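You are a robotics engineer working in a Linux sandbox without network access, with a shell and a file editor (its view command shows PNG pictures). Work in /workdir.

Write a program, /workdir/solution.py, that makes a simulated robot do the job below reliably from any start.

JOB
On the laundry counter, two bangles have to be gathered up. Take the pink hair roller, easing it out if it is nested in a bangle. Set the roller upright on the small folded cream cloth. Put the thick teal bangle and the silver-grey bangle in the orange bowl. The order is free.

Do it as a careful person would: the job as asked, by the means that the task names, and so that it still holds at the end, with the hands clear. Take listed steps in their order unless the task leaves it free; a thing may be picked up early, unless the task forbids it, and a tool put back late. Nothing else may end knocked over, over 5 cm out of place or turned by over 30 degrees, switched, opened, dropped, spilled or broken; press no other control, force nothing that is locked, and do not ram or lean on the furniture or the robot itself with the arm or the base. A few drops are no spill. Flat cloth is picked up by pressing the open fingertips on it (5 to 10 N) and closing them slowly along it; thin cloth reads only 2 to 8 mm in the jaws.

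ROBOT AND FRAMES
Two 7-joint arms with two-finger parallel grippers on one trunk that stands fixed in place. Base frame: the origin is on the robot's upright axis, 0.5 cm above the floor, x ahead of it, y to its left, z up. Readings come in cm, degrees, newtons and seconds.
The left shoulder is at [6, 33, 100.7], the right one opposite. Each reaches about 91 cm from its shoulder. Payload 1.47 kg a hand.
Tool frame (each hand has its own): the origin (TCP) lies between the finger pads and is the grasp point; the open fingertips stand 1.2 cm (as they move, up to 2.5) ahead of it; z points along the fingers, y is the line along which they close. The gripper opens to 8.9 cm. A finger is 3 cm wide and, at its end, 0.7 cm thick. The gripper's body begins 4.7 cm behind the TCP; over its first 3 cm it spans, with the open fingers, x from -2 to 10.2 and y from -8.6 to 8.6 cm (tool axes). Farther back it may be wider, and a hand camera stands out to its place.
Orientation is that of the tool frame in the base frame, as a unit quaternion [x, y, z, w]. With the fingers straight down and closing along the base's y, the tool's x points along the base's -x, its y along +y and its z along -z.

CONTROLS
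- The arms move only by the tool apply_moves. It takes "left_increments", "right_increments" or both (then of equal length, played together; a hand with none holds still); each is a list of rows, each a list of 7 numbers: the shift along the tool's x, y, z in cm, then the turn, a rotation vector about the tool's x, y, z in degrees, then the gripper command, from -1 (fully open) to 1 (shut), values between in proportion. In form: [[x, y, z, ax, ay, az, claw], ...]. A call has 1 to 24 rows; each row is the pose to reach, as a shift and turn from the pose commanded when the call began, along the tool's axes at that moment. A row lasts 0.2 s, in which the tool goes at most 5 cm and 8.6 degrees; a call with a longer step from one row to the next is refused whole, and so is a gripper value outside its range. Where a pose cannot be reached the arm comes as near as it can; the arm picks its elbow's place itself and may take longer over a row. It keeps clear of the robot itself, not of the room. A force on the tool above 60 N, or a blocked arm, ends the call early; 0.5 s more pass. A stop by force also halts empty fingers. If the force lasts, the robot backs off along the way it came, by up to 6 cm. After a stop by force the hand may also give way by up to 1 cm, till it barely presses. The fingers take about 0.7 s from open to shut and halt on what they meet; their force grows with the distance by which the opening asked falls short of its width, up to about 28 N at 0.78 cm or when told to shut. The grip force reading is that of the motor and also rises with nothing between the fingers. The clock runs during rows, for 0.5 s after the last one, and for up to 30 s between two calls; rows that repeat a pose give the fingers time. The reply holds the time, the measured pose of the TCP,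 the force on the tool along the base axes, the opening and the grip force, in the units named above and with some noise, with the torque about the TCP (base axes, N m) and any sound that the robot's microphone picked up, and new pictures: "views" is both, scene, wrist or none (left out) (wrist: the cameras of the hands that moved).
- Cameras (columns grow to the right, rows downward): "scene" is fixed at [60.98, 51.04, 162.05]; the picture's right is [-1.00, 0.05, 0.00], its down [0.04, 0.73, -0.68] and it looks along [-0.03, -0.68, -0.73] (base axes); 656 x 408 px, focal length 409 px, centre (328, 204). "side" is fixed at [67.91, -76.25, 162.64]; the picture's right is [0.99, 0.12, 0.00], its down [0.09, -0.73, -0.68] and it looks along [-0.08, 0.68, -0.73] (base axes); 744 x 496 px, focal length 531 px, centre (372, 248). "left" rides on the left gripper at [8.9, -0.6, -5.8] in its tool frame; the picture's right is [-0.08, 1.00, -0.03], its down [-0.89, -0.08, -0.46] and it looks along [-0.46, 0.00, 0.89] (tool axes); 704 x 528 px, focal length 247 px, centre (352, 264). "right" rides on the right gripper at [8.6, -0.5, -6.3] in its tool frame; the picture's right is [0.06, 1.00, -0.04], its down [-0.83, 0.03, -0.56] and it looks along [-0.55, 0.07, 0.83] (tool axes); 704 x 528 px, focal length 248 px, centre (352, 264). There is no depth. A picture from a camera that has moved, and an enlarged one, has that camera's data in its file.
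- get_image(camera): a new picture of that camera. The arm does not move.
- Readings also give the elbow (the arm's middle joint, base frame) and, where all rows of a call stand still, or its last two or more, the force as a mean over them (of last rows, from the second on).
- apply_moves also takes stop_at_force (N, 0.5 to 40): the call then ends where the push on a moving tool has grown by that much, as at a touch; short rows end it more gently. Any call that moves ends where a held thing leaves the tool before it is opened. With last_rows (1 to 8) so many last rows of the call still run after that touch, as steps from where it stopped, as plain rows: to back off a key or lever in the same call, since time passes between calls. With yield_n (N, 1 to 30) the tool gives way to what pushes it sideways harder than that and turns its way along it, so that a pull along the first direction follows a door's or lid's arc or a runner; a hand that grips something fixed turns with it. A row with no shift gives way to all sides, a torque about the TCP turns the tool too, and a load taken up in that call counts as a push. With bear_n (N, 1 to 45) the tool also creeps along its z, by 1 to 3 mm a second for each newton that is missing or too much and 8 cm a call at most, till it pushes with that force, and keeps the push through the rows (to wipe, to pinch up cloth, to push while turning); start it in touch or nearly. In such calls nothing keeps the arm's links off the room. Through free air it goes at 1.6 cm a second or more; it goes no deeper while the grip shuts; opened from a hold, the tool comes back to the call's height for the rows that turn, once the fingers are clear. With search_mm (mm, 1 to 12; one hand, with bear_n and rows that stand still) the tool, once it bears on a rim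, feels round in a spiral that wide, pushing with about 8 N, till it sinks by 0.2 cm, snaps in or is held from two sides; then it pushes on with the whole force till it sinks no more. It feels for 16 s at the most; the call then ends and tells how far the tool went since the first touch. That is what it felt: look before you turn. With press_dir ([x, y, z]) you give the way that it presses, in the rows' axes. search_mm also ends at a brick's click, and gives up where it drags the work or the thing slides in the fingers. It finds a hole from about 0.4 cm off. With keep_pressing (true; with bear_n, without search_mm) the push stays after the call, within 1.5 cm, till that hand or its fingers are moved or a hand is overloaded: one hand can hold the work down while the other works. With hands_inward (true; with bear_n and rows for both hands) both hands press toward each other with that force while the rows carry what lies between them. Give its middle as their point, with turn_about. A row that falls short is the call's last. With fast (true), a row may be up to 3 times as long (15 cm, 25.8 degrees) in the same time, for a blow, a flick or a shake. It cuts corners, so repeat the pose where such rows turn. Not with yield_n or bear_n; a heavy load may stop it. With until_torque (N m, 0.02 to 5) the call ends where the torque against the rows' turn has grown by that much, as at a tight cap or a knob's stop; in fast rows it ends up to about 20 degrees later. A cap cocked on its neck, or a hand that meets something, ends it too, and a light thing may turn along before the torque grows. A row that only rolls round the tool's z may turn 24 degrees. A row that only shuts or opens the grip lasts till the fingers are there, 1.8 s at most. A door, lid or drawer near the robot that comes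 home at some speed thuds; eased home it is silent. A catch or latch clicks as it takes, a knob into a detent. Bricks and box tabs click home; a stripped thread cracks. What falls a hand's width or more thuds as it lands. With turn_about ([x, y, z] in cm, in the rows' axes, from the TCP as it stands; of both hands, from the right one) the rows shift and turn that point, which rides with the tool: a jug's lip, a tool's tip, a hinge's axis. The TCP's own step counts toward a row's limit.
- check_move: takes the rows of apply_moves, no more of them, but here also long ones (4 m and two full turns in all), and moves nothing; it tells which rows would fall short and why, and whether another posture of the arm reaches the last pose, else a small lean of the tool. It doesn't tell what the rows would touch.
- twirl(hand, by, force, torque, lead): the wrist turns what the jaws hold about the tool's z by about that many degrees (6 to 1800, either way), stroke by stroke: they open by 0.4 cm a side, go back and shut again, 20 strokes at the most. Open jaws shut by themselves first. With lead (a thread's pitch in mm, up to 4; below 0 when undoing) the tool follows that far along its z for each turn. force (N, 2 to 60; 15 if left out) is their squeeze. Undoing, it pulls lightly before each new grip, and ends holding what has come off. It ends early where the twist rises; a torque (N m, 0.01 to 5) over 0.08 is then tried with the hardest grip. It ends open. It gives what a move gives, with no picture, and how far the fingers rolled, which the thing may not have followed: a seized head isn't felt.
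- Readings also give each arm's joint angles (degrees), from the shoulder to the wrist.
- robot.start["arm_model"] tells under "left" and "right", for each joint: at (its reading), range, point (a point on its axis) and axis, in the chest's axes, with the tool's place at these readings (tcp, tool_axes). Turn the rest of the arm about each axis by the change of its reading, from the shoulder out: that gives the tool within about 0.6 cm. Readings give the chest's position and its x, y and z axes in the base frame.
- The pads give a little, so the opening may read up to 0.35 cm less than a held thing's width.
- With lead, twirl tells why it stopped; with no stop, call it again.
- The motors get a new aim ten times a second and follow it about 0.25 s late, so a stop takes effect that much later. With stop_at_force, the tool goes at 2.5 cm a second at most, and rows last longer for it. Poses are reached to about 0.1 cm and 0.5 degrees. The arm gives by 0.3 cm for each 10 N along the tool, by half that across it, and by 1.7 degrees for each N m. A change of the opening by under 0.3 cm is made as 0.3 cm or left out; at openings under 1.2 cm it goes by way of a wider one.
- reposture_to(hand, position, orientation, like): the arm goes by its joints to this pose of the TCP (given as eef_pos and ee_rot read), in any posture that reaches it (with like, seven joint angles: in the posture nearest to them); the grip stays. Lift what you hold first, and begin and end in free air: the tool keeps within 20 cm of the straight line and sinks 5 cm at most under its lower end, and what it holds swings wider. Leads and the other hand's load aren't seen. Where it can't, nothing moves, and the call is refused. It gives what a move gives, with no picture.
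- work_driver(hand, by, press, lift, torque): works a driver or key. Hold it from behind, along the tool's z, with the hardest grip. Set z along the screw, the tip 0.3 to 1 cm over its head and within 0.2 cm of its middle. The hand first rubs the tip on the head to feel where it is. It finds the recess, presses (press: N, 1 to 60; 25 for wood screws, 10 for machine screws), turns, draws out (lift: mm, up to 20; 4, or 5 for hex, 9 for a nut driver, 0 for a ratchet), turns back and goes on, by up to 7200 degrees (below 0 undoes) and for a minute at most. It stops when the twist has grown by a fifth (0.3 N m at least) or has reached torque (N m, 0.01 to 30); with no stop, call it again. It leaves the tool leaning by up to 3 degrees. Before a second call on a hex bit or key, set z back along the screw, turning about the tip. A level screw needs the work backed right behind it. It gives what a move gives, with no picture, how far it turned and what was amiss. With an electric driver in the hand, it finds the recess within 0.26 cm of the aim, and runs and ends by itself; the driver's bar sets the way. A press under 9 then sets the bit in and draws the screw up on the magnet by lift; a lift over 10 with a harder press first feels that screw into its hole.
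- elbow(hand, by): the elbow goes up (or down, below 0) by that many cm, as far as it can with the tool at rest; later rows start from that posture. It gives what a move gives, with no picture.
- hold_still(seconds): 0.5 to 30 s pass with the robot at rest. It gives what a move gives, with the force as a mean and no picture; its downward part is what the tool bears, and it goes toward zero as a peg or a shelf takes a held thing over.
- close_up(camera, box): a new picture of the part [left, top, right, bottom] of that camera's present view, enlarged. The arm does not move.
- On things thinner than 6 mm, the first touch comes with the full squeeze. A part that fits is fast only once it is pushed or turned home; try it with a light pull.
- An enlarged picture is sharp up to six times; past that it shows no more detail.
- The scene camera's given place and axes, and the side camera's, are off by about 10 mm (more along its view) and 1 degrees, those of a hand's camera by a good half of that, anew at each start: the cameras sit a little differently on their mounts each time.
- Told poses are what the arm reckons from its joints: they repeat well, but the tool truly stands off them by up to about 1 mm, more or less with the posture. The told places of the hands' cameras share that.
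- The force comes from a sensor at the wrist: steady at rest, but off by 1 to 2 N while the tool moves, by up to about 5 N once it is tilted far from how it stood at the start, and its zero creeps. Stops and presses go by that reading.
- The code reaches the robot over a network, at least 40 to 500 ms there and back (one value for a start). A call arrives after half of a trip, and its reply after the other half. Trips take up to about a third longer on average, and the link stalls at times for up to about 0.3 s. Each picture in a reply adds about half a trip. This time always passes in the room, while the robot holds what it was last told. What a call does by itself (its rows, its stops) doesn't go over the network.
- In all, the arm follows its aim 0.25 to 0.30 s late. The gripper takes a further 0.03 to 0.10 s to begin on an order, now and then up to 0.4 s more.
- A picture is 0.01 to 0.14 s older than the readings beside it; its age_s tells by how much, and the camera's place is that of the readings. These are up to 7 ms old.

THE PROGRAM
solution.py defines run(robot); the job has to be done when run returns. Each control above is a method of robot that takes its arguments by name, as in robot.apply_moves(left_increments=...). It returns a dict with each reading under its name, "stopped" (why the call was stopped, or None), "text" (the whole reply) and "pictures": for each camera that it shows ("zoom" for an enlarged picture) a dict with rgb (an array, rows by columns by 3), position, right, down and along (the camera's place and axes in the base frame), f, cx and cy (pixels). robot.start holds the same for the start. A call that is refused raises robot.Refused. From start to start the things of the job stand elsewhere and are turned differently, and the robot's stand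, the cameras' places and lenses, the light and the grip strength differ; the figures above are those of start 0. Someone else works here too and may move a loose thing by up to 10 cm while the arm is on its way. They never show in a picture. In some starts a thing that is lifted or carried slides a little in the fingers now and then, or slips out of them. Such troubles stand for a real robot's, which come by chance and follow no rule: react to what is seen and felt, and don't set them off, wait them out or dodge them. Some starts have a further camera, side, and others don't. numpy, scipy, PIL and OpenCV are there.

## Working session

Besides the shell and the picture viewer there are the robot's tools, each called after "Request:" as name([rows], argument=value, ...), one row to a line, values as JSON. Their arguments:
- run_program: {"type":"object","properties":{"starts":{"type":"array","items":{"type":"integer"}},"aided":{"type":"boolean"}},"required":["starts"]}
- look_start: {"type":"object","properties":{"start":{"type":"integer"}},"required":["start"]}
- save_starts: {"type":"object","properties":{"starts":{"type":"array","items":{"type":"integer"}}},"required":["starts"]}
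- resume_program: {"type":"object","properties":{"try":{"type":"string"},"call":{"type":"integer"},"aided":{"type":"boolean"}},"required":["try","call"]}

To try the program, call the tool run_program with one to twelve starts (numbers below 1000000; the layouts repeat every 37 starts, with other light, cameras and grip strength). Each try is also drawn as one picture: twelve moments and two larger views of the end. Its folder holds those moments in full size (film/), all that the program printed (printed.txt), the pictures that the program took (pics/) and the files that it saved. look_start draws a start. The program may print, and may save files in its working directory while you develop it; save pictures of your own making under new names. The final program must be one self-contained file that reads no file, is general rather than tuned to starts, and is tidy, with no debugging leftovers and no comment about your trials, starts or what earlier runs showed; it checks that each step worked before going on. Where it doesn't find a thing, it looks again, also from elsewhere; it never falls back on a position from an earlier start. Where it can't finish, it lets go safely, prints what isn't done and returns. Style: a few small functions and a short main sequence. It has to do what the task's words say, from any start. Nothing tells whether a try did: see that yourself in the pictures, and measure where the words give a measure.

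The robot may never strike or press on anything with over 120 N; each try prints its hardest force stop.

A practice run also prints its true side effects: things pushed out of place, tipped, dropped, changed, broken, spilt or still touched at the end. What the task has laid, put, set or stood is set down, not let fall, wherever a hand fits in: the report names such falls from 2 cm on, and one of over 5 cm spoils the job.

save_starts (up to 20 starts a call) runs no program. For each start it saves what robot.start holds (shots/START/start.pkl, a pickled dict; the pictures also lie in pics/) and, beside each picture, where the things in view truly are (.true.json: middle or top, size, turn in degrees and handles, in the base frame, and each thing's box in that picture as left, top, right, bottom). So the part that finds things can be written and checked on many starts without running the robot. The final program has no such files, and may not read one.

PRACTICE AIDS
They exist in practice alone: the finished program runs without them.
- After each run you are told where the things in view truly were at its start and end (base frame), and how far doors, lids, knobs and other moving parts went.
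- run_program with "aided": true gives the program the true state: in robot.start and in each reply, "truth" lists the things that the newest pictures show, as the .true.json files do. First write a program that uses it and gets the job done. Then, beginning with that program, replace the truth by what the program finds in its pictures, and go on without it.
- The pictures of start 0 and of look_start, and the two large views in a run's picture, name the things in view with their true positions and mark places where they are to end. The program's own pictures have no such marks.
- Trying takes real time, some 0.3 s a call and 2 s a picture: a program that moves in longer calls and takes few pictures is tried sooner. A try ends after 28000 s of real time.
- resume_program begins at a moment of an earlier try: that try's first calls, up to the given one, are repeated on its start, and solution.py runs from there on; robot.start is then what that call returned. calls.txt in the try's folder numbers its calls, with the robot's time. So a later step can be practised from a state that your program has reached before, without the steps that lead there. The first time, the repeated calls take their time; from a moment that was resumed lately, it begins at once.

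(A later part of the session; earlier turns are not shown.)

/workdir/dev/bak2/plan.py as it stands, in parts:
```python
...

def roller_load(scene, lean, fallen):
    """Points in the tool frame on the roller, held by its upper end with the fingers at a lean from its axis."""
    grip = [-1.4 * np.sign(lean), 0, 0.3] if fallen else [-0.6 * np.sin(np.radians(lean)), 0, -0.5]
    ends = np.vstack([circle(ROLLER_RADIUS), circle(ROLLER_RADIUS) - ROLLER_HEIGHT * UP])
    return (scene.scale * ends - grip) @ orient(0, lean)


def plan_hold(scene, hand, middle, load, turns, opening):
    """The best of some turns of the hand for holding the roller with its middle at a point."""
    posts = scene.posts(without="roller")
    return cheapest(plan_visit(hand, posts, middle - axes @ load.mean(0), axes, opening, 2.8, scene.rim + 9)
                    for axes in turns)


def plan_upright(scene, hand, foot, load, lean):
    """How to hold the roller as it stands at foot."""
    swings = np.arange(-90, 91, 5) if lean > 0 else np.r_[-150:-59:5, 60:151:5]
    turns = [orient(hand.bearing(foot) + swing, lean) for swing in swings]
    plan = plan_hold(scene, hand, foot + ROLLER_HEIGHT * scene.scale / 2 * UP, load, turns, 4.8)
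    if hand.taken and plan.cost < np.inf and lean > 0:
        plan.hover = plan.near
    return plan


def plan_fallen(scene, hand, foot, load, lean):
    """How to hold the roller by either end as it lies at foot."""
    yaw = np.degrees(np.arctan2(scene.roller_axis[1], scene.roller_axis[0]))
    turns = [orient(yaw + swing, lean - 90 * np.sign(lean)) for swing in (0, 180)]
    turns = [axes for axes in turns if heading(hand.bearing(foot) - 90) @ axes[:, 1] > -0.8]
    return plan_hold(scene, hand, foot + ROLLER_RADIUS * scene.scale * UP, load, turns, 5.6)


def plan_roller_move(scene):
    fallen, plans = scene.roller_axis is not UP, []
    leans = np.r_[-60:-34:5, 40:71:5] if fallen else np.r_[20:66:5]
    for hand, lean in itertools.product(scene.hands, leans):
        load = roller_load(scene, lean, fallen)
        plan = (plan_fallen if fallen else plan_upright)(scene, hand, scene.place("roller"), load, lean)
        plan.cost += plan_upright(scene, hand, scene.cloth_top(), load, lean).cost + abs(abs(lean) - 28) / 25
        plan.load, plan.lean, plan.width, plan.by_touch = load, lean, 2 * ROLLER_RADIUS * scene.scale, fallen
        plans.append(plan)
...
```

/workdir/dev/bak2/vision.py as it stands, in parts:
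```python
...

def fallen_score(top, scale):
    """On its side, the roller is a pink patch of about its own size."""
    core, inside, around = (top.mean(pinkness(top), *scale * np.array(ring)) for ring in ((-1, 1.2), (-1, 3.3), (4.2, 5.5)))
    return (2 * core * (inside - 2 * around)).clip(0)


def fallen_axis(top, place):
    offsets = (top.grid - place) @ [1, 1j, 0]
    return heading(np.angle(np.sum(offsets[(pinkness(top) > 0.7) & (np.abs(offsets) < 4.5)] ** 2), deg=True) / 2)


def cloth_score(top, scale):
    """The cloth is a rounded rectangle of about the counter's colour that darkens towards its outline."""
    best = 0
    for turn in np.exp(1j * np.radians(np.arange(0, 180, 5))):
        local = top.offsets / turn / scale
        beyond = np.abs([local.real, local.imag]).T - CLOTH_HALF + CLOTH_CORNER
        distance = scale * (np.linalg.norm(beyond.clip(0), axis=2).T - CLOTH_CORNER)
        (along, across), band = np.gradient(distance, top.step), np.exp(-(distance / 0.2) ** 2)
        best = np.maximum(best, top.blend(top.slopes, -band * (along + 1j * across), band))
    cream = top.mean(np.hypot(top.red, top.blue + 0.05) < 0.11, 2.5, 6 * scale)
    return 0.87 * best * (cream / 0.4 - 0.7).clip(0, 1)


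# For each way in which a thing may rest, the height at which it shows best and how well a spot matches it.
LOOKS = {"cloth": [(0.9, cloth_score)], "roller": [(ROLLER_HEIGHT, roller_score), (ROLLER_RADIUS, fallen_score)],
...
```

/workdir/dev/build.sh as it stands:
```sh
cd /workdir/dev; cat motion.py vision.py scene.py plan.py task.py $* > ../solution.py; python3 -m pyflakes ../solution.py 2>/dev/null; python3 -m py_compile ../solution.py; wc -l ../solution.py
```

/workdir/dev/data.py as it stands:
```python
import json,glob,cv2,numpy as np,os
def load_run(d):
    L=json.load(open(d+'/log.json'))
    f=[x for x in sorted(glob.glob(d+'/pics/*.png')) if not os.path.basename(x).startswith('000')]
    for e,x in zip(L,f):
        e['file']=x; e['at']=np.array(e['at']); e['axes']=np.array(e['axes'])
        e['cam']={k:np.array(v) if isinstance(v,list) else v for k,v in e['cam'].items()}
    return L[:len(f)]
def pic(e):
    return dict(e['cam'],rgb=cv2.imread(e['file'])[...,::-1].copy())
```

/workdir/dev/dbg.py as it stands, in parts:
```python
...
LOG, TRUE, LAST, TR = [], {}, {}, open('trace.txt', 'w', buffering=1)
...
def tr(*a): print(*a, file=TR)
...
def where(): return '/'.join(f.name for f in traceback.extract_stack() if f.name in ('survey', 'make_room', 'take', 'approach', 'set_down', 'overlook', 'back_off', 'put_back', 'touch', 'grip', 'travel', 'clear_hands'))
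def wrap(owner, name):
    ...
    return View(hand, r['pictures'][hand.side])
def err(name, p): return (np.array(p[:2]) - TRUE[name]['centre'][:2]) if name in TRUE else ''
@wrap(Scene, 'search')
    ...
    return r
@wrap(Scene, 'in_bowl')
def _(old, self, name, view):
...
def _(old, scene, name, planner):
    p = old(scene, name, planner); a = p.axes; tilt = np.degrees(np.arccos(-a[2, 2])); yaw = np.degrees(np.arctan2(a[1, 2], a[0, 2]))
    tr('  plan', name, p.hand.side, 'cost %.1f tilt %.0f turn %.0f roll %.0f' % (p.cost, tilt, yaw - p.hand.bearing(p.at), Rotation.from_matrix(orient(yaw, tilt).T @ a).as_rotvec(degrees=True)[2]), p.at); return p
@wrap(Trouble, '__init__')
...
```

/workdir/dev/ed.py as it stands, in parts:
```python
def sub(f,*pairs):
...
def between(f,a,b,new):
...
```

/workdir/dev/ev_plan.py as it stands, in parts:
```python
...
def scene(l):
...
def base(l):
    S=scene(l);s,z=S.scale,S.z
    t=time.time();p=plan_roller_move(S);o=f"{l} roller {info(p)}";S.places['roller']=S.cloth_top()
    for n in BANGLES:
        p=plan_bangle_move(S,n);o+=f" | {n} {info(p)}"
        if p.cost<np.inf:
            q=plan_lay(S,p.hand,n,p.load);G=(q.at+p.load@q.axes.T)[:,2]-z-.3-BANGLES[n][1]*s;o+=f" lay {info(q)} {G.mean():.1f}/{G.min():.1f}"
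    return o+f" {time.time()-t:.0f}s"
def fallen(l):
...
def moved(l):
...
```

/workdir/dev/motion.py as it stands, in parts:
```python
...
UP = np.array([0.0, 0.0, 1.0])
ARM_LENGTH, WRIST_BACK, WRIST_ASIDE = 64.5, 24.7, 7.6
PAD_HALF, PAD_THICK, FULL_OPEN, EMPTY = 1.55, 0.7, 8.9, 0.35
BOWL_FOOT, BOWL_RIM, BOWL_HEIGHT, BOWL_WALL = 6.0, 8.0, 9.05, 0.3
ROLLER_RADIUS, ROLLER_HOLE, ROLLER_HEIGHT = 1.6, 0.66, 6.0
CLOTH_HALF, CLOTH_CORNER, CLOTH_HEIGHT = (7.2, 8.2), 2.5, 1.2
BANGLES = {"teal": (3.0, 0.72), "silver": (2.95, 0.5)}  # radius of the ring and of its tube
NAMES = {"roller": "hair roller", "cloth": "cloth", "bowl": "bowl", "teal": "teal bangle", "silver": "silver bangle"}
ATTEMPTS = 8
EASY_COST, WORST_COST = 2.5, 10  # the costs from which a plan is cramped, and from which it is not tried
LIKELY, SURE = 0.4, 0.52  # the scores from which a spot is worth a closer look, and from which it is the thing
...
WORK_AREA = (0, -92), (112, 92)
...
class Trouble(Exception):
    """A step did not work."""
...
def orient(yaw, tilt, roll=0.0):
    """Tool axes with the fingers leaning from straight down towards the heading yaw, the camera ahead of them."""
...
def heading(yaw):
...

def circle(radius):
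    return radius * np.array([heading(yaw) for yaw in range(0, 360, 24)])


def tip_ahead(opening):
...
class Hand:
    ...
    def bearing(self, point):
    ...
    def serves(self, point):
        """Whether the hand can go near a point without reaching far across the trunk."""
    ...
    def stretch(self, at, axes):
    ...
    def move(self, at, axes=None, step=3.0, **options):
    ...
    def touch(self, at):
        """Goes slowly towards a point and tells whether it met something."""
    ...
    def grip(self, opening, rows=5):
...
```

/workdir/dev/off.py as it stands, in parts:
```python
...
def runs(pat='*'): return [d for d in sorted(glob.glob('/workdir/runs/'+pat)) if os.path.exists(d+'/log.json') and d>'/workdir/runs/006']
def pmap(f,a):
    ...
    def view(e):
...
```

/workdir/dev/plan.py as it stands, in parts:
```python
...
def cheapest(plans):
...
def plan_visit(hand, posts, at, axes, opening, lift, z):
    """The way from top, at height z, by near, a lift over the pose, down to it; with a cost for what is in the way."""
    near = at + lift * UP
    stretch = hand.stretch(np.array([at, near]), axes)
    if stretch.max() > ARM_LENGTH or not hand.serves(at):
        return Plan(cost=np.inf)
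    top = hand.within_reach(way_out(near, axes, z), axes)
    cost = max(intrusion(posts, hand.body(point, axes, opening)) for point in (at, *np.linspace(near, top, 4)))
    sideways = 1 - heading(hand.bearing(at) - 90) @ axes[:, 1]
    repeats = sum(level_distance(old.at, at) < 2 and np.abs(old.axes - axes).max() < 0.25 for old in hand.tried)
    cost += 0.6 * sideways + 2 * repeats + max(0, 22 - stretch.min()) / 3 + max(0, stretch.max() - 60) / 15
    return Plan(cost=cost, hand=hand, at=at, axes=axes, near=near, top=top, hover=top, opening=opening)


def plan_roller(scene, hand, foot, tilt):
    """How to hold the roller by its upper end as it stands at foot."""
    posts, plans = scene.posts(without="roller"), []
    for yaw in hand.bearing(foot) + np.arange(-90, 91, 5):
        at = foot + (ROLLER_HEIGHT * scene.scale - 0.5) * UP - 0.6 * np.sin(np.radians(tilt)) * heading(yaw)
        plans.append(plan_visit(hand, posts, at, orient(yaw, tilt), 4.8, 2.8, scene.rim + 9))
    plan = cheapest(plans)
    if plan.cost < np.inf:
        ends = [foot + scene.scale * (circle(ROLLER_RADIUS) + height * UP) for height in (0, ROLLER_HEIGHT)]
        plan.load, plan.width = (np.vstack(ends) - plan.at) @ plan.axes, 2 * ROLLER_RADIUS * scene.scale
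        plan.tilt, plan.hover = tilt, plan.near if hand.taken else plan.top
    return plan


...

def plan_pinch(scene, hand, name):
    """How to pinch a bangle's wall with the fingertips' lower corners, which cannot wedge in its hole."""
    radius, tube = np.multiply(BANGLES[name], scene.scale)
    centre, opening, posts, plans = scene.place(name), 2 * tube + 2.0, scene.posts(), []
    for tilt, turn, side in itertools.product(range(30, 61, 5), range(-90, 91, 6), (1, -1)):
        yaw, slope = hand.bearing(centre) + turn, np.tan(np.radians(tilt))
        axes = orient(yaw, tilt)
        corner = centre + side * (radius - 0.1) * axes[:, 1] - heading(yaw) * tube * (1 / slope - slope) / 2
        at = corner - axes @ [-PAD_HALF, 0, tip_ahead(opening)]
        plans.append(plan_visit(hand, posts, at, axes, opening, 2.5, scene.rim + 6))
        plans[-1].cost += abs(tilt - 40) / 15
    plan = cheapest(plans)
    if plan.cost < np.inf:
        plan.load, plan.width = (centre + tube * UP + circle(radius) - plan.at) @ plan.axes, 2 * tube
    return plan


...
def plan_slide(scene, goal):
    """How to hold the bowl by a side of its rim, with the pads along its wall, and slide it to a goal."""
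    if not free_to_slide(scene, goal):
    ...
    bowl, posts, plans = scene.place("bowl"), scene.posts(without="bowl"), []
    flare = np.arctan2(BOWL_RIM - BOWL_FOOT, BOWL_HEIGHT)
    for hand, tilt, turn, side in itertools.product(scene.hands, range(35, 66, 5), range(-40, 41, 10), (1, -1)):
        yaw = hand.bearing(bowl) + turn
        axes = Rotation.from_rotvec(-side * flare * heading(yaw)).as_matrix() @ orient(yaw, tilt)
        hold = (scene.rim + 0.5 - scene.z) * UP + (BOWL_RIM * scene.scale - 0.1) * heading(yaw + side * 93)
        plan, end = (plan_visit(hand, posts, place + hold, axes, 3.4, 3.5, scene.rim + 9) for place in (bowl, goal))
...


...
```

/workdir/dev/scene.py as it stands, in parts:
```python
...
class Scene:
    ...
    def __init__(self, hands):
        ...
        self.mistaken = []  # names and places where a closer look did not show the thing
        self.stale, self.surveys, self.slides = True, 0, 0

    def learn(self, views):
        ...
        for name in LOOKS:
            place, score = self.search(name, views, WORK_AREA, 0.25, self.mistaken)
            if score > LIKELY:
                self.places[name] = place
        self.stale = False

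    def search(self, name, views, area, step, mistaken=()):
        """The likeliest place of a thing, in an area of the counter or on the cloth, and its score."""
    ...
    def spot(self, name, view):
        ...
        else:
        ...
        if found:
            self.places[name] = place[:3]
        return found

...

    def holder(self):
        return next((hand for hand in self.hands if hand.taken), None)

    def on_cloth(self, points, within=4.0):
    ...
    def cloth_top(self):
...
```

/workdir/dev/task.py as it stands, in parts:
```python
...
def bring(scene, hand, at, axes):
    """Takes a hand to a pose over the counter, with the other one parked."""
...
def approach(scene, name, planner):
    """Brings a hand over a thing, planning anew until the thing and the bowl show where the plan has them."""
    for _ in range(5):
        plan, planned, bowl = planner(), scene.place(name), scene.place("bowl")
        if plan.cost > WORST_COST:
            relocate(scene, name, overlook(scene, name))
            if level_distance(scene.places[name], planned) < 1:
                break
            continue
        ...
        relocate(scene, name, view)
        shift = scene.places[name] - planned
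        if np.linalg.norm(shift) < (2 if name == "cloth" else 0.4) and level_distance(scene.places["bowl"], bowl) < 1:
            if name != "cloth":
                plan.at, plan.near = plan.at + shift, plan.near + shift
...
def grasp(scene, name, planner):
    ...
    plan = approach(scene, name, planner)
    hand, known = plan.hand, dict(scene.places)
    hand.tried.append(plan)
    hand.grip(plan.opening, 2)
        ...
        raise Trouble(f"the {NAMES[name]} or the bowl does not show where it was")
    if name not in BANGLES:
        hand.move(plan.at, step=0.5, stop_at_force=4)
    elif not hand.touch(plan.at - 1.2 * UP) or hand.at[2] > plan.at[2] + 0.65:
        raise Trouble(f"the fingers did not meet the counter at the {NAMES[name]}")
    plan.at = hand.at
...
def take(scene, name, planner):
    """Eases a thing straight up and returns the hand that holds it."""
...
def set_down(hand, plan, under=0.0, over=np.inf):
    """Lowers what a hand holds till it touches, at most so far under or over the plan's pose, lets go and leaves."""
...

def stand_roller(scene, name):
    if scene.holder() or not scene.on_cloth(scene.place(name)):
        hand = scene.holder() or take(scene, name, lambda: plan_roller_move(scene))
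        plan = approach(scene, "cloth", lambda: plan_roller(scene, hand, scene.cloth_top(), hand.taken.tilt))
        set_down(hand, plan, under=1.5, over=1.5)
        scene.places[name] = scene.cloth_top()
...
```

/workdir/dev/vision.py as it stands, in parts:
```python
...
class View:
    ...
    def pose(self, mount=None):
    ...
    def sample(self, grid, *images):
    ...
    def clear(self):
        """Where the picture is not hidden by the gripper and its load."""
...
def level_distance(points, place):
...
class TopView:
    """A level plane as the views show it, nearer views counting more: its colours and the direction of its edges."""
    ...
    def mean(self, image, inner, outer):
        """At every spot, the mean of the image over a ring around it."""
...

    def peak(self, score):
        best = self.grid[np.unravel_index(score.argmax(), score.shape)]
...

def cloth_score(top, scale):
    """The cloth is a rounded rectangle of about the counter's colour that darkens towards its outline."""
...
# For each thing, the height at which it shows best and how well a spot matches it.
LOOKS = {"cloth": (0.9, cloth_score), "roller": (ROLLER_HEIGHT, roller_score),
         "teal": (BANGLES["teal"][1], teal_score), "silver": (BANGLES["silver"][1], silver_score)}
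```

```bash
cd /workdir/dev; cat ed.py; python3 - <<'E'
from ed import *
sub('motion.py',
('''NAMES = {"roller": "hair roller", "cloth": "cloth", "bowl": "bowl", "teal": "teal bangle", "silver": "silver bangle"}
''','''NAMES = {"roller": "hair roller", "fallen": "fallen hair roller", "cloth": "cloth", "bowl": "bowl",
         "teal": "teal bangle", "silver": "silver bangle"}
'''),
('''def circle(radius):''','''def canted(yaw, tilt, cant):
    """Tool axes as by orient, then turned about the heading so that one finger is lower than the other."""
    return Rotation.from_rotvec(cant * heading(yaw), degrees=True).as_matrix() @ orient(yaw, tilt)


def circle(radius):'''))
sub('vision.py',
('''    def peak(self, score):''','''    def pink(self):
        red, blue = (cv2.GaussianBlur(image, (0, 0), 0.15 / self.step) for image in (self.red, self.blue))
        return (2.7 - np.hypot(red + blue - 0.17, 0.7 * (blue - red - 0.03)) / 0.045).clip(0, 1)

    def peak(self, score):'''),
('''def cloth_score(top, scale):''','''def fallen_score(top, scale):
    """On its side, the roller is a pink patch of about its own size."""
    core, inside, around = (top.mean(top.pink(), a * scale, b * scale) for a, b in ((-1, 1.1), (-1, 3.3), (4.4, 5.3)))
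    return (2 * core * (inside - 1.5 * around)).clip(0)


def fallen_pose(views, place, scale):
    """The middle of the fallen roller and the heading of either end, from what is pink at two heights."""
    low, high = (TopView(views, place - 5, place + 5, 0.15, place[2] + height * scale) for height in (0.7, 2.5))
    cells, weights = low.grid @ [1, 1j, 0], (low.pink() * high.pink()) ** 2 + 1e-9
    middle = np.average(cells, weights=weights)
    yaw = np.angle(np.sum(weights * (cells - middle) ** 2), deg=True) / 2
    return np.array([middle.real, middle.imag, place[2]]), yaw


def hole_sign(view, place, yaw, scale):
    """How clearly a view shows the dark hole (over 0) or the plain bottom (under 0) at an end of the fallen roller."""
    face = place + scale * (ROLLER_RADIUS * UP + ROLLER_HEIGHT / 2 * heading(yaw))
    rings = face + np.array([circle(radius)[:, :2] for radius in (0.3, 0.7, 1.1)]) @ [heading(yaw + 90), UP]
    (light, clear), sight = view.sample(rings, view.light, view.clear()), view.pose()[0] - face
    weight = clear.min() * max(0, sight @ heading(yaw) / np.linalg.norm(sight) - 0.35) / (sight @ sight)
    return weight * np.clip(np.percentile(light[2], 75) - np.percentile(light[:2], 10) - 0.3, -0.2, 0.2)


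def cloth_score(top, scale):'''),
('''LOOKS = {"cloth": (0.9, cloth_score), "roller": (ROLLER_HEIGHT, roller_score),
''','''LOOKS = {"cloth": (0.9, cloth_score), "roller": (ROLLER_HEIGHT, roller_score), "fallen": (ROLLER_RADIUS, fallen_score),
'''))
sub('scene.py',
('''        self.stale, self.surveys''','''        self.top_yaw = self.top_sign = 0  # where the fallen roller's top points, and how clearly that has shown
        self.stale, self.surveys'''),
('''            place, score = self.search(name, views, WORK_AREA, 0.25, self.mistaken)
            if score > LIKELY:
                self.places[name] = place
        self.stale = False
''','''            if name != "fallen" or "roller" not in self.places:
                place, score = self.search(name, views, WORK_AREA, 0.25, self.mistaken)
                if score > LIKELY:
                    self.record(name, place, views)
        self.stale = False

    def record(self, name, place, views):
        if name == "fallen":
            place, yaw = fallen_pose(views, place, self.scale)
            ends = [sum(hole_sign(view, place, way, self.scale) for view in views) for way in (yaw, yaw + 180)]
            sign = ends[0] - ends[1] + 0.7 * self.top_sign * heading(self.top_yaw) @ heading(yaw)
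            self.top_yaw, self.top_sign = yaw + 180 * (sign < 0), abs(sign)
        self.places[name] = place
'''),
('''            self.places[name] = place[:3]
''','''            self.record(name, place[:3], [view])
'''),
('''    def holder(self):''','''    def turned_from(self, yaw):
        return abs((self.top_yaw - yaw + 180) % 360 - 180)

    def holder(self):'''))
between('plan.py','def plan_roller(scene','def plan_pinch','''def roller_load(scene, lean, fallen):
    """Points in the tool frame on the roller's rims, held by one end with the fingers at a lean from its axis."""
    axes, side = orient(0, lean), np.sign(90 - lean)
    by_corner = [1.1, 0, 0.7 * side - 0.2] - axes @ [side * PAD_HALF, 0, tip_ahead(ROLLER_OPENING)]
    rims = np.vstack([circle(ROLLER_RADIUS), circle(ROLLER_RADIUS) - ROLLER_HEIGHT * UP])
    return (scene.scale * rims - (by_corner if fallen else [-0.6 * axes[0, 2], 0, -0.5])) @ axes


def plan_hold(scene, hand, lean, load, foot, yaw=None):
    """How to hold the roller as it stands at foot or, given a yaw, lies there with the held end that way."""
    if yaw is None:
        height, poses = ROLLER_HEIGHT / 2, [orient(hand.bearing(foot) + turn, lean) for turn in range(-90, 91, 5)]
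    else:
        height, poses = ROLLER_RADIUS, [canted(yaw, lean - 90, cant) for cant in range(-20, 21, 5)]
    middle, posts = foot + height * scene.scale * UP, scene.posts(without="roller")
    plan = cheapest(plan_visit(hand, posts, middle - axes @ load.mean(0), axes, ROLLER_OPENING, 2.8, scene.rim + 9)
                    for axes in poses)
    if plan.cost < np.inf:
        plan.lean, plan.load, plan.width = lean, load, 2 * ROLLER_RADIUS * scene.scale
        plan.hover = plan.near if hand.taken else plan.top
    return plan


def plan_roller_move(scene, foot, yaw=None):
    """How to take the roller by its top so that the same hand can stand it on the cloth."""
    plans, (leans, best) = [], (range(20, 66, 5), 28) if yaw is None else (range(56, 81, 6), 65)
    for hand, lean in itertools.product(scene.hands, leans):
        load = roller_load(scene, lean, yaw is not None)
        plans.append(plan_hold(scene, hand, lean, load, foot, yaw))
        if plans[-1].cost < np.inf:
            plans[-1].cost += plan_hold(scene, hand, lean, load, scene.cloth_top()).cost + abs(lean - best) / 25
    return cheapest(plans)


def plan_fallen_move(scene):
    """How to take the fallen roller: to stand it at once, or to lay it first where its top is easier to get at."""
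    foot, yaw = scene.place("fallen"), scene.top_yaw
    plans = [plan_roller_move(scene, foot, yaw)]
    for swing in (-135, -90, -45, 45, 90, 135) if plans[0].cost > EASY_COST else ():
        rest = plan_roller_move(scene, foot, yaw + swing).cost
        for hand, lean, way in itertools.product(scene.hands, (100, 115, 130), (yaw, yaw + 180)):
            load = roller_load(scene, lean, True)
            plan, end = (plan_hold(scene, hand, lean, load, foot, way + turn) for turn in (0, swing))
            plan.cost, plan.end, plan.foot, plan.swing = plan.cost + end.cost + rest + 0.5, end, foot, swing
            plans.append(plan)
    return cheapest(plans)


''')
sub('plan.py',
('''    stretch = hand.stretch(np.array([at, near]), axes)
    if stretch.max() > ARM_LENGTH or not hand.serves(at):''','''    stretch, sideways = hand.stretch(np.array([at, near]), axes), 1 - heading(hand.bearing(at) - 90) @ axes[:, 1]
    if stretch.max() > ARM_LENGTH or sideways > 1.65 or not hand.serves(at):'''),
('''    sideways = 1 - heading(hand.bearing(at) - 90) @ axes[:, 1]
    repeats''','''    repeats'''),
('''    flare = np.arctan2(BOWL_RIM - BOWL_FOOT, BOWL_HEIGHT)
''','''    flare = np.degrees(np.arctan2(BOWL_RIM - BOWL_FOOT, BOWL_HEIGHT))
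'''),
('''        axes = Rotation.from_rotvec(-side * flare * heading(yaw)).as_matrix() @ orient(yaw, tilt)
''','''        axes = canted(yaw, tilt, -side * flare)
'''))
sub('motion.py',('''ROLLER_RADIUS, ROLLER_HOLE, ROLLER_HEIGHT = 1.6, 0.66, 6.0''','''ROLLER_RADIUS, ROLLER_HOLE, ROLLER_HEIGHT, ROLLER_OPENING = 1.6, 0.66, 6.0, 4.8'''))
sub('task.py',
('''        plan, planned, bowl = planner(), scene.place(name), scene.place("bowl")
''','''        plan, planned, bowl, yaw = planner(), scene.place(name), scene.place("bowl"), scene.top_yaw
'''),
('''            if level_distance(scene.places[name], planned) < 1:
''','''            if level_distance(scene.places[name], planned) < 1 and scene.turned_from(yaw) < 8:
'''),
('''        shift = scene.places[name] - planned
        if np.linalg.norm(shift) < (2 if name == "cloth" else 0.4) and level_distance(scene.places["bowl"], bowl) < 1:
''','''        shift, steady = scene.places[name] - planned, level_distance(scene.places["bowl"], bowl) < 1
        if steady and np.linalg.norm(shift) < (2 if name == "cloth" else 0.4) and scene.turned_from(yaw) < 8:
'''),
('''    hand, known = plan.hand, dict(scene.places)
''','''    hand, known, yaw = plan.hand, dict(scene.places), scene.top_yaw
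'''),
('''    if name not in BANGLES:
        hand.move(plan.at, step=0.5, stop_at_force=4)
    elif not hand.touch(plan.at - 1.2 * UP) or hand.at[2] > plan.at[2] + 0.65:
''','''    if scene.turned_from(yaw) > 20:
        raise Trouble(f"the {NAMES[name]} points another way")
    if name in ("roller", "bowl"):
        hand.move(plan.at, step=0.5, stop_at_force=4)
    elif not hand.touch(plan.at - 2 * UP) or hand.at[2] > plan.at[2] + 0.25 + 0.4 * plan.width:
'''),
('''def stand_roller(scene, name):
    if scene.holder() or not scene.on_cloth(scene.place(name)):
        hand = scene.holder() or take(scene, name, lambda: plan_roller_move(scene))
        plan = approach(scene, "cloth", lambda: plan_roller(scene, hand, scene.cloth_top(), hand.taken.tilt))
''','''def take_roller(scene):
    """Takes the roller by its top. If it has fallen with its top out of reach, it is only turned for the next try."""
    if "fallen" not in scene.places:
        return take(scene, "roller", lambda: plan_roller_move(scene, scene.place("roller")))
    plan = take(scene, "fallen", lambda: plan_fallen_move(scene)).taken
    if plan.lean > 90:
        bring(scene, plan.hand, plan.end.near, plan.end.axes)
        set_down(plan.hand, plan.end, under=2)
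        scene.places["fallen"], scene.top_yaw = plan.foot, scene.top_yaw + plan.swing
        raise Trouble("the fallen hair roller had to be turned first")
    return plan.hand


def stand_roller(scene, name):
    if scene.holder() or "fallen" in scene.places or not scene.on_cloth(scene.place(name)):
        hand = scene.holder() or take_roller(scene)
        lean, load = hand.taken.lean, hand.taken.load
        plan = approach(scene, "cloth", lambda: plan_hold(scene, hand, lean, load, scene.cloth_top()))
'''))
sub('ev_plan.py',('plan_roller_move(S)',"plan_roller_move(S,S.places['roller'])")) if 0 else None
E
sed -i "s/plan_roller_move(S)/plan_roller_move(S,S.places['roller'])/g" ev_plan.py
python3 - <<'E'
import sys; sys.path.insert(0,'/workdir/dev')
import os; os.chdir('/workdir/dev')
from ed import *
between('ev_plan.py','def fallen(l):','def moved(l)','''def fallen(l):
    rng=np.random.default_rng(l);o=str(l)
    for k in range(5):
        S=scene(l);P=S.places;r=P.pop('roller');P['fallen']=r+rng.uniform(.15,1)*(P['cloth']-r)+rng.uniform(0,5)*heading(rng.uniform(0,360));S.top_yaw=rng.uniform(0,360)
        if S.on_cloth(P['fallen'],8): P['fallen'][2]+=1.2
        if level_distance(P['fallen'],P['bowl'])<9: continue
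        t=time.time();p=plan_fallen_move(S)
        o+=' | d%.0f b%.0f '%(min(level_distance(P['fallen'],h.shoulder) for h in hands),level_distance(P['fallen'],P['bowl']))+('NONE' if p.cost==np.inf else '%s%.1f L%d%s'%(p.hand.side[0],p.cost,p.lean,' s%d'%p.swing if p.lean>90 else ''))
    return o
''')
E
time python3 ev_plan.py fallen
```

```text
def sub(f,*pairs):
    s=open('/workdir/dev/'+f).read()
    for a,b in pairs:
        assert s.count(a)==1,(f,a,s.count(a))
        s=s.replace(a,b)
    open('/workdir/dev/'+f,'w').write(s)
def between(f,a,b,new):
    s=open('/workdir/dev/'+f).read();i=s.index(a);j=s.index(b,i) if b else len(s)
    open('/workdir/dev/'+f,'w').write(s[:i]+new+s[j:])
0 | d70 b33 r1.5 L115 s45 | d64 b40 l0.5 L68 | d68 b25 l1.5 L130 s-45 | d65 b42 l0.7 L62 | d63 b45 r0.9 L62
1 | d76 b32 l3.6 L115 s90 | d74 b23 l1.8 L130 s-45 | d74 b30 r1.8 L130 s45 | d71 b29 r1.7 L130 s90 | d71 b23 l1.0 L62
2 | d65 b16 r1.6 L115 s45 | d77 b29 NONE | d62 b18 r0.8 L74 | d68 b23 l0.9 L62 | d77 b39 NONE
3 | d34 b23 l2.0 L100 s90 | d32 b24 l0.5 L62 | d32 b32 l1.3 L62 | d30 b28 l0.6 L62 | d30 b27 l0.8 L62
4 | d61 b53 l0.4 L68 | d62 b45 l0.6 L62 | d62 b50 r1.1 L62 | d66 b43 r1.7 L68 | d60 b58 l1.1 L62
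5 | d58 b24 l0.9 L62 | d57 b18 l0.2 L68 | d58 b17 r0.8 L74 | d64 b15 l1.4 L100 s90 | d59 b17 l0.3 L68
6 | d67 b31 r0.8 L62 | d64 b34 r0.6 L62 | d67 b30 r0.6 L62 | d67 b21 r0.7 L62 | d67 b23 r2.3 L62
7 | d70 b35 l0.7 L62 | d70 b33 l1.7 L80 | d69 b44 l0.8 L62 | d63 b35 r1.4 L130 s45 | d70 b43 l1.8 L115 s90
8 | d65 b37 l0.6 L68 | d60 b53 l1.9 L100 s135 | d66 b28 r0.6 L68 | d66 b27 r1.1 L62 | d65 b30 l0.7 L62
9 | d58 b35 l0.4 L62 | d63 b29 l0.9 L80 | d60 b30 l0.3 L68 | d66 b25 l0.8 L74 | d58 b33 l0.5 L62
10 | d63 b26 l0.5 L62 | d64 b20 l1.3 L100 s90 | d68 b15 r0.7 L62 | d66 b18 l1.4 L100 s45 | d66 b17 l1.4 L100 s45
11 | d60 b31 l0.6 L68 | d65 b32 l0.6 L68 | d48 b49 r1.1 L62 | d55 b42 l0.5 L62 | d55 b39 r1.4 L130 s90
12 | d72 b21 l0.8 L68 | d73 b18 l1.6 L80 | d84 b18 l2.6 L130 s-90 | d69 b22 r1.3 L62 | d72 b22 l0.9 L68
13 | d76 b17 l0.9 L62 | d65 b18 l1.1 L130 s-45 | d71 b27 l0.9 L74 | d69 b14 r1.1 L62 | d74 b15 r1.5 L130 s45
14 | d70 b32 l1.7 L115 s-45 | d69 b28 l0.7 L68 | d67 b25 l1.0 L80 | d64 b32 r1.4 L130 s90 | d66 b24 r0.7 L68
15 | d61 b30 l0.4 L68 | d68 b21 r0.7 L62 | d67 b15 r0.8 L74 | d72 b18 l1.7 L115 s-45 | d66 b17 l1.3 L115 s-45
16 | d77 b15 l1.1 L62 | d75 b13 l2.2 L115 s135 | d83 b15 NONE | d84 b13 NONE | d73 b14 l0.9 L62
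17 | d80 b35 l2.2 L130 s90 | d69 b32 l1.0 L62 | d79 b34 l1.1 L62 | d73 b25 r1.8 L130 s45 | d79 b32 NONE
18 | d53 b32 l0.5 L68 | d33 b41 l2.0 L100 s90 | d49 b31 l1.4 L62 | d40 b34 l0.5 L62 | d39 b37 l2.0 L100 s-90
19 | d68 b24 r1.6 L115 s45 | d63 b18 l1.1 L62 | d67 b16 l1.6 L130 s-45 | d65 b18 l1.8 L68 | d66 b19 r1.8 L100 s90
20 | d62 b42 l1.8 L100 s-90 | d64 b40 l1.4 L100 s-45 | d70 b38 l0.8 L62 | d61 b40 l0.4 L68 | d74 b39 l2.1 L115 s45
21 | d55 b23 l0.3 L62 | d54 b24 l0.4 L62 | d52 b32 l0.9 L62 | d52 b31 l0.8 L62 | d71 b9 r4.3 L56
22 | d72 b30 l1.0 L62 | d77 b25 l3.5 L115 s-45 | d65 b33 l0.8 L80 | d73 b31 l1.7 L80 | d72 b30 l2.1 L115 s-45
23 | d57 b34 l0.3 L68 | d55 b35 l0.6 L62 | d53 b36 l1.1 L62 | d52 b35 r0.8 L68 | d52 b34 l0.5 L62
24 | d34 b38 l1.3 L62 | d39 b34 l0.3 L62 | d37 b37 l0.9 L62 | d43 b37 l1.9 L100 s90 | d33 b38 l0.3 L62
25 | d60 b27 r0.9 L62 | d58 b25 r0.7 L62 | d59 b26 r0.3 L68 | d67 b30 l1.1 L62 | d69 b38 r1.0 L62
26 | d76 b32 l1.4 L68 | d81 b29 NONE | d75 b32 l1.9 L130 s90 | d85 b34 NONE | d73 b35 l2.5 L115 s-45
27 | d59 b21 l1.0 L62 | d65 b19 l0.6 L62 | d49 b29 l0.5 L62 | d58 b25 l1.1 L62 | d59 b20 r1.1 L62
28 | d54 b28 l0.4 L68 | d41 b42 l0.2 L62 | d48 b35 l0.7 L62 | d55 b29 l0.8 L62 | d40 b42 l0.1 L62
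29 | d47 b35 r0.6 L62 | d50 b32 r1.0 L62 | d49 b32 l1.6 L68 | d54 b33 r0.3 L68 | d59 b30 r0.4 L68
30 | d72 b37 l1.0 L62 | d68 b48 l0.6 L68 | d70 b41 l0.9 L62 | d69 b47 l0.5 L68 | d68 b43 r2.2 L74
31 | d59 b23 l1.2 L100 s-90 | d58 b23 r0.3 L68 | d59 b24 l0.8 L80 | d57 b24 l0.5 L62 | d56 b23 r0.6 L62
32 | d59 b45 l1.1 L62 | d74 b38 l0.8 L62 | d69 b42 l1.8 L115 s45 | d63 b44 r1.4 L130 s45 | d66 b41 l0.8 L62
33 | d64 b35 l0.9 L62 | d62 b37 r1.4 L130 s90 | d61 b35 l0.5 L68 | d64 b31 l0.5 L68 | d61 b42 r0.9 L62
34 | d73 b13 r2.0 L56 | d72 b16 r2.4 L130 s135 | d74 b15 r1.4 L62 | d71 b26 l1.8 L115 s-45 | d66 b32 l1.5 L115 s-45
35 | d75 b38 r2.9 L130 s-45 | d72 b44 l1.6 L130 s-45 | d77 b27 NONE | d79 b28 NONE | d68 b45 r1.7 L115 s-90
36 | d62 b22 r0.9 L62 | d57 b28 l0.3 L68 | d59 b24 r0.9 L62 | d58 b29 l0.9 L62 | d59 b25 l0.4 L68
real	0m46.412s
user	1m30.761s
sys	0m0.143s
```

```bash
cd /workdir/dev; cat > ev_fallen.py <<'E'
from off import *
def f(d):
    L,view,S=load(d);out=[]
    if L[11]['tag']!='survey': return out
    i=0;n=0
    while i+12<=len(L) and n<2:
        if all(e['tag']=='survey' for e in L[i:i+12]):
            T=L[i+11]['truth'];t=T.get('roller')
            if t and (i==0 or t['tilt']>60):
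                n+=1;vs=[view(e) for e in L[i:i+12]]
                top=TopView(vs,*WORK_AREA,.25,S.z+1.6*S.scale);sc=fallen_score(top,S.scale)
                sc[level_distance(top.grid,(0,0))<40]*=.3;sc[level_distance(top.grid,S.places['bowl'])<7]*=.3
                near=level_distance(top.grid,t['centre'])<(8 if t['tilt']<60 else 5)
                riv=sc*~near;k=np.unravel_index(riv.argmax(),riv.shape);p=top.grid[k]
                nm=min(T,key=lambda m:level_distance(p,T[m].get('centre',(0,0))))
                out.append((d[-13:],i,t['tilt'],sc[near].max(),riv.max(),p[:2],nm,level_distance(p,T[nm]['centre'])))
            i+=12
        else: i+=1
    return out
R=sum(pmap(f,sum((runs(p) for p in sys.argv[1:]),[])),[])
for r in R:
    if r[2]>60 or r[4]>.3: print('%s %d tilt %d true %.2f rival %.2f %s %s %.0f'%r)
print(len(R),'upright as fallen',np.percentile([r[3] for r in R if r[2]<60],[0,10,50,90,100]))
E
time python3 ev_fallen.py '011*' '012*' '014*' '015*' '016*' '020*'
```

```text
011_start2019 0 tilt 0 true 0.67 rival 0.38 [  1.75 -49.75] stain brush 69
011_start2019 14 tilt 90 true 1.19 rival 0.15 [22.  90.5] flannel 55
011_start2025 14 tilt 90 true 1.15 rival 0.12 [91.5 15.5] lint roller 1
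011_start2027 14 tilt 78 true 1.01 rival 0.05 [39.5 10.5] tumble dryer program dial 18
011_start2028 14 tilt 90 true 1.12 rival 0.02 [  1.   -48.75] stain brush 69
012_start2020 14 tilt 90 true 1.17 rival 0.09 [56.25 89.5 ] laundry chest duster drawer 41
012_start2021 14 tilt 90 true 1.00 rival 0.08 [40.75 75.5 ] flannel 28
012_start2022 0 tilt 0 true 0.70 rival 0.72 [ 1.25 64.25] flannel 25
012_start2022 14 tilt 90 true 1.04 rival 1.10 [34.25 35.  ] tumble dryer program dial 6
012_start2026 0 tilt 0 true 0.63 rival 0.79 [29.75 36.75] tumble dryer program dial 7
012_start2030 14 tilt 84 true 1.13 rival 0.06 [68. 89.] flannel 51
014_start3702 0 tilt 0 true 0.66 rival 0.73 [36.5 16.5] tumble dryer program dial 26
014_start3708 0 tilt 0 true 0.70 rival 0.62 [ 96.   -90.75] sponge 45
015_start3714 0 tilt 0 true 0.62 rival 0.47 [ 1.25 88.  ] flannel 88
015_start3720 0 tilt 0 true 0.64 rival 0.73 [ 39.5  -90.75] sponge 40
016_start3725 0 tilt 0 true 0.63 rival 0.50 [ 23.5  -35.75] tumble dryer start button 31
016_start3727 0 tilt 0 true 0.74 rival 0.37 [ 30.25 -28.25] stain brush 34
016_start3728 0 tilt 0 true 0.74 rival 0.48 [ 93.75 -21.25] stain brush 38
016_start3730 0 tilt 0 true 0.65 rival 0.33 [29.   28.25] cloth 48
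016_start3734 0 tilt 0 true 0.59 rival 0.37 [ 27.5 -90.5] sponge 31
016_start3735 0 tilt 0 true 0.62 rival 0.56 [ 95.5  -88.75] hand steamer steam switch 27
020_start3742 14 tilt 90 true 1.20 rival 0.08 [  4. -78.] silver 86
020_start3750 14 tilt 90 true 1.15 rival 0.18 [34.5 24. ] cloth 43
61 upright as fallen [0.56 0.6  0.68 0.75 1.  ]
real	0m41.675s
user	1m17.240s
sys	0m3.470s
```

```bash
cd /workdir/dev; python3 - <<'E'
from ed import *
sub('vision.py',('return (2 * core * (inside - 1.5 * around)).clip(0)','return (1.4 * core * (inside - 1.5 * around)).clip(0)'))
sub('dbg.py',("def err(name, p): return","def err(name, p): name = name.replace('fallen', 'roller'); return"),
("@wrap(Scene, 'in_bowl')","""@wrap(Scene, 'record')
def _(old, self, name, place, views):
    old(self, name, place, views)
    if name == 'fallen':
        p = self.places[name]; t = TRUE.get('roller', {})
        tr('  fallen', len(views), where(), p, 'err', err(name, p), 'yaw %.0f true %s tilt %s' % (self.top_yaw % 360, (t.get('yaw', 0) + 90) % 360, t.get('tilt')), 'sign %.1f' % (1e6 * self.top_sign), [round(1e6 * sum(hole_sign(v, p, self.top_yaw + k, self.scale) for v in views), 1) for k in (0, 180)])
@wrap(Scene, 'in_bowl')"""),
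("p.at); return p","p.at, 'lean', getattr(p, 'lean', ''), getattr(p, 'swing', '')); return p"))
E
cat > knock.py <<'E'


# ---- dev-only: stands the roller on the way and pushes it over, to exercise the recovery; skips the bangles
KNOCKED = []
@wrap(None, 'take_roller')
def _(old, scene):
    hand = old(scene)
    if KNOCKED: return hand
    KNOCKED.append(1); rng = np.random.default_rng(int(abs(scene.z) * 1e4)); t = hand.taken; start = np.r_[hand.at[:2], scene.z]
    for _ in range(500):
        foot, yaw = start + rng.uniform(.3, 1) * (scene.place('cloth') - start), rng.uniform(0, 360)
        d = level_distance(foot, scene.place('cloth')) / scene.scale
        if 5 < d < 12 or level_distance(foot, start) < 7 or level_distance(foot, scene.places.get('silver', (0, 0))) < 7: continue
        if d <= 5: foot[2] += 1.2
        axes = orient(hand.bearing(foot), np.clip(level_distance(foot, hand.shoulder) * 1.5 - 70, 15, 55))
        a, b = (foot + 5 * scene.scale * UP + k * heading(yaw) - axes @ [-1.2, 0, 2.4] for k in (-5.5, 0.6))
        p = plan_hold(scene, hand, t.lean, t.load, foot)
        if p.cost < 2 and all(plan_visit(hand, scene.posts(), q, axes, 0, 3, scene.rim + 9).cost < 1 for q in (a, b)): break
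    bring(scene, hand, p.near, p.axes); set_down(hand, p, under=1.5)
    hand.grip(0.2); bring(scene, hand, a + 4 * UP, axes); hand.move(a); hand.move(b, step=0.5); hand.move(b + 4 * UP); hand.grip(4)
    raise Trouble('test knock towards %.0f at %s' % (yaw, foot))
def stow_bangle(scene, name): pass
ATTEMPTS = 6
E
sh build.sh dbg.py knock.py
```

```text
1158 ../solution.py
```

Request:
run_program(starts=[3800,3801,3802,3803,3804,3805], aided=true)

```text
start 3800: the program ran to its end; ended at 211 s after 97 calls; force stops 0; side effects: none; picture: runs/026_start3800/film.png
truly, at the start (base frame, cm): hair roller middle [63.2, 14.8, 87.3], turned -143.0 degrees; polishing cloth middle [89.2, 10.5, 85.0], turned -10.0 degrees; bangle middle [63.2, 14.8, 85.1], turned -143.0 degrees; drip bowl middle [80.2, -19.5, 88.8], turned -106.0 degrees; bangle middle [65.0, -11.6, 84.9], turned 34.0 degrees
truly, at the end (base frame, cm): hair roller middle [88.9, 10.5, 88.4], turned -136.0 degrees; polishing cloth middle [89.2, 10.5, 85.0], turned -10.0 degrees; bangle middle [63.2, 14.8, 85.1], turned -143.0 degrees; drip bowl middle [80.2, -19.5, 88.8], turned -106.0 degrees; bangle middle [65.0, -11.6, 84.9], turned 34.0 degrees
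truly, parts that move: hand steamer steam switch slides from 0 (shut) to 13 (open) mm: 0 at the start, 0 to 0 on the way, 0 at the end
Trouble: test knock towards 325 at [77.15 12.53 84.25]
Trouble: the hair roller has not been found
The hair roller is upright on the cloth.
The teal bangle is in the bowl.
The silver bangle is in the bowl.

start 3801: the program ran to its end; ended at 186 s after 82 calls; force stops 0; side effects: none; picture: runs/026_start3801/film.png
truly, at the start (base frame, cm): hair roller middle [50.8, 17.6, 87.1], turned 152.0 degrees; polishing cloth middle [67.9, 27.5, 84.8], turned -117.0 degrees; bangle middle [50.8, 17.6, 84.9], turned 152.0 degrees; drip bowl middle [78.8, 10.3, 88.5], turned -84.0 degrees; bangle middle [70.1, -24.9, 84.7], turned -81.0 degrees
truly, at the end (base frame, cm): hair roller middle [66.8, 27.9, 88.2], turned 172.0 degrees; polishing cloth middle [67.9, 27.5, 84.8], turned -117.0 degrees; bangle middle [50.8, 17.6, 84.9], turned 152.0 degrees; drip bowl middle [78.8, 10.3, 88.5], turned -84.0 degrees; bangle middle [70.1, -24.9, 84.7], turned -81.0 degrees
Trouble: test knock towards 36 at [64.26 25.41 85.26]
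Trouble: the hair roller has not been found
The hair roller is upright on the cloth.
The teal bangle is in the bowl.
The silver bangle is in the bowl.

start 3802: the program ran to its end; ended at 280 s after 136 calls; force stops 0; side effects: none; picture: runs/026_start3802/film.png
truly, at the start (base frame, cm): hair roller middle [42.8, 32.3, 99.1], turned 148.0 degrees; polishing cloth middle [57.9, 59.9, 96.5], turned 132.0 degrees; bangle middle [42.5, 32.3, 96.6], turned 138.0 degrees; drip bowl middle [84.7, 54.3, 100.7], turned 124.0 degrees; bangle middle [71.6, 29.3, 96.4], turned -120.0 degrees; tumble dryer program dial middle [35.1, 41.3, 84.7], turned to -0.0 degrees (shut 0.0, open 315.0)
truly, at the end (base frame, cm): hair roller middle [57.7, 59.4, 100.4], turned 105.0 degrees; polishing cloth middle [58.0, 59.9, 96.5], turned 131.0 degrees; bangle middle [42.5, 32.3, 96.6], turned 138.0 degrees; drip bowl middle [84.7, 54.3, 100.7], turned 124.0 degrees; bangle middle [71.6, 29.3, 96.4], turned -120.0 degrees; flannel middle [8.7, 90.8, 96.1], its own corners [[7.4, 111.3, 96.1], [-11.2, 90.3, 96.1], [9.7, 71.2, 96.1], [28.4, 92.2, 96.1]], 100% lying open; tumble dryer water tank middle [25.9, 61.0, 83.8], slid to 0.0 (shut 0.0, open 21.6)
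truly, parts that move: tumble dryer program dial turns from 0 (shut) to 315 (open) degrees: -0 at the start, -0 to -0 on the way, -0 at the end; tumble dryer water tank slides from 0 (shut) to 216 (open) mm: 0 at the start, 0 to 0 on the way, 0 at the end; tumble dryer power button slides from 0 (shut) to 2 (open) mm: -0 at the start, -0 to -0 on the way, -0 at the end; tumble dryer start button slides from 0 (shut) to 2 (open) mm: -0 at the start, -0 to -0 on the way, -0 at the end; washing machine soap drawer slides from 0 (shut) to 216 (open) mm: 0 at the start, 0 to 0 on the way, 0 at the end
Trouble: test knock towards 113 at [56.46 57.4  96.92]
Trouble: the hair roller has not been found
Trouble: the fallen hair roller or the bowl does not show where it was
The hair roller is upright on the cloth.
The teal bangle is in the bowl.
The silver bangle is in the bowl.

start 3803: the program ran to its end; ended at 165 s after 80 calls; force stops 0; side effects: none; picture: runs/026_start3803/film.png
truly, at the start (base frame, cm): hair roller middle [53.3, -26.7, 95.8], turned 112.0 degrees; polishing cloth middle [60.4, -12.1, 93.3], turned 54.0 degrees; bangle middle [53.5, -26.6, 93.4], turned 91.0 degrees; drip bowl middle [86.5, -30.5, 97.4], turned -105.0 degrees; bangle middle [55.0, -40.8, 93.2], turned 35.0 degrees
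truly, at the end (base frame, cm): hair roller middle [59.4, -9.2, 97.0], turned 112.0 degrees; polishing cloth middle [60.4, -12.1, 93.3], turned 54.0 degrees; bangle middle [53.5, -26.6, 93.4], turned 91.0 degrees; drip bowl middle [86.5, -30.5, 97.4], turned -105.0 degrees; bangle middle [55.0, -40.8, 93.2], turned 35.0 degrees
truly, parts that move: tumble dryer program dial turns from 0 (shut) to 315 (open) degrees: -0 at the start, -0 to -0 on the way, -0 at the end; stain spray trigger turns from 0 (shut) to 20 (open) degrees: -0 at the start, -0 to -0 on the way, -0 at the end
Trouble: test knock towards 100 at [ 59.7  -12.91  93.83]
Trouble: the hair roller has not been found
The hair roller is upright on the cloth.
The teal bangle is in the bowl.
The silver bangle is in the bowl.

start 3804: the program ran to its end; ended at 346 s after 142 calls; force stops 0; side effects: none; picture: runs/026_start3804/film.png
truly, at the start (base frame, cm): hair roller middle [68.1, -4.3, 85.5], turned 104.0 degrees; polishing cloth middle [75.4, 16.1, 83.2], turned -134.0 degrees; bangle middle [68.1, -4.3, 83.3], turned 104.0 degrees; drip bowl middle [84.0, -30.7, 86.9], turned -5.0 degrees; bangle middle [83.5, -13.6, 83.1], turned 1.0 degrees
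truly, at the end (base frame, cm): hair roller middle [75.7, 16.3, 86.6], turned 1.0 degrees; polishing cloth middle [75.4, 16.1, 83.2], turned -134.0 degrees; bangle middle [68.1, -4.3, 83.3], turned 104.0 degrees; drip bowl middle [84.0, -30.7, 86.9], turned -5.0 degrees; bangle middle [83.5, -13.6, 83.1], turned 1.0 degrees
truly, parts that move: tumble dryer water tank slides from 0 (shut) to 189 (open) mm: 0 at the start, 0 to 0 on the way, 0 at the end
Trouble: test knock towards 131 at [74.46 13.92 83.54]
Trouble: the hair roller has not been found
Trouble: the fallen hair roller had to be turned first
The hair roller is upright on the cloth.
The teal bangle is in the bowl.
The silver bangle is in the bowl.

start 3805: the program ran to its end; ended at 446 s after 180 calls; force stops 0; side effects: roller tipped; picture: runs/026_start3805/film.png
truly, at the start (base frame, cm): hair roller middle [53.5, -13.9, 94.2], turned 168.0 degrees; polishing cloth middle [56.1, 0.6, 91.7], turned -106.0 degrees; bangle middle [53.0, -13.9, 91.8], turned 177.0 degrees; drip bowl middle [78.5, -3.2, 95.7], turned 20.0 degrees; bangle middle [53.6, -25.4, 91.6], turned 125.0 degrees
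truly, at the end (base frame, cm): hair roller middle [50.5, -2.2, 93.9], turned 93.0 degrees; polishing cloth middle [56.0, 0.6, 91.7], turned -106.0 degrees; bangle middle [53.0, -13.9, 91.8], turned 177.0 degrees; drip bowl middle [78.5, -3.2, 95.7], turned 20.0 degrees; bangle middle [53.6, -25.4, 91.6], turned 125.0 degrees; sponge middle [49.2, -82.5, 92.7]
truly, parts that move: tumble dryer water tank slides from 0 (shut) to 207 (open) mm: 0 at the start, 0 to 0 on the way, 0 at the end; stain spray trigger turns from 0 (shut) to 20 (open) degrees: -0 at the start, -0 to -0 on the way, -0 at the end; hand steamer steam switch slides from 0 (shut) to 15 (open) mm: 0 at the start, 0 to 0 on the way, 0 at the end
Trouble: test knock towards 183 at [55.55 -1.36 92.01]
Trouble: the hair roller has not been found
Trouble: the left hand fell short
Trouble: the left hand fell short
Trouble: the left hand fell short
Trouble: the left hand fell short
Trouble: the left hand fell short
Trouble: the left hand fell short
Trouble: the left hand fell short
Trouble: the left hand fell short
Trouble: the left hand fell short
Trouble: the left hand fell short
NOT DONE: the hair roller has not been seen upright on the cloth.
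The teal bangle is in the bowl.
The silver bangle is in the bowl.
```

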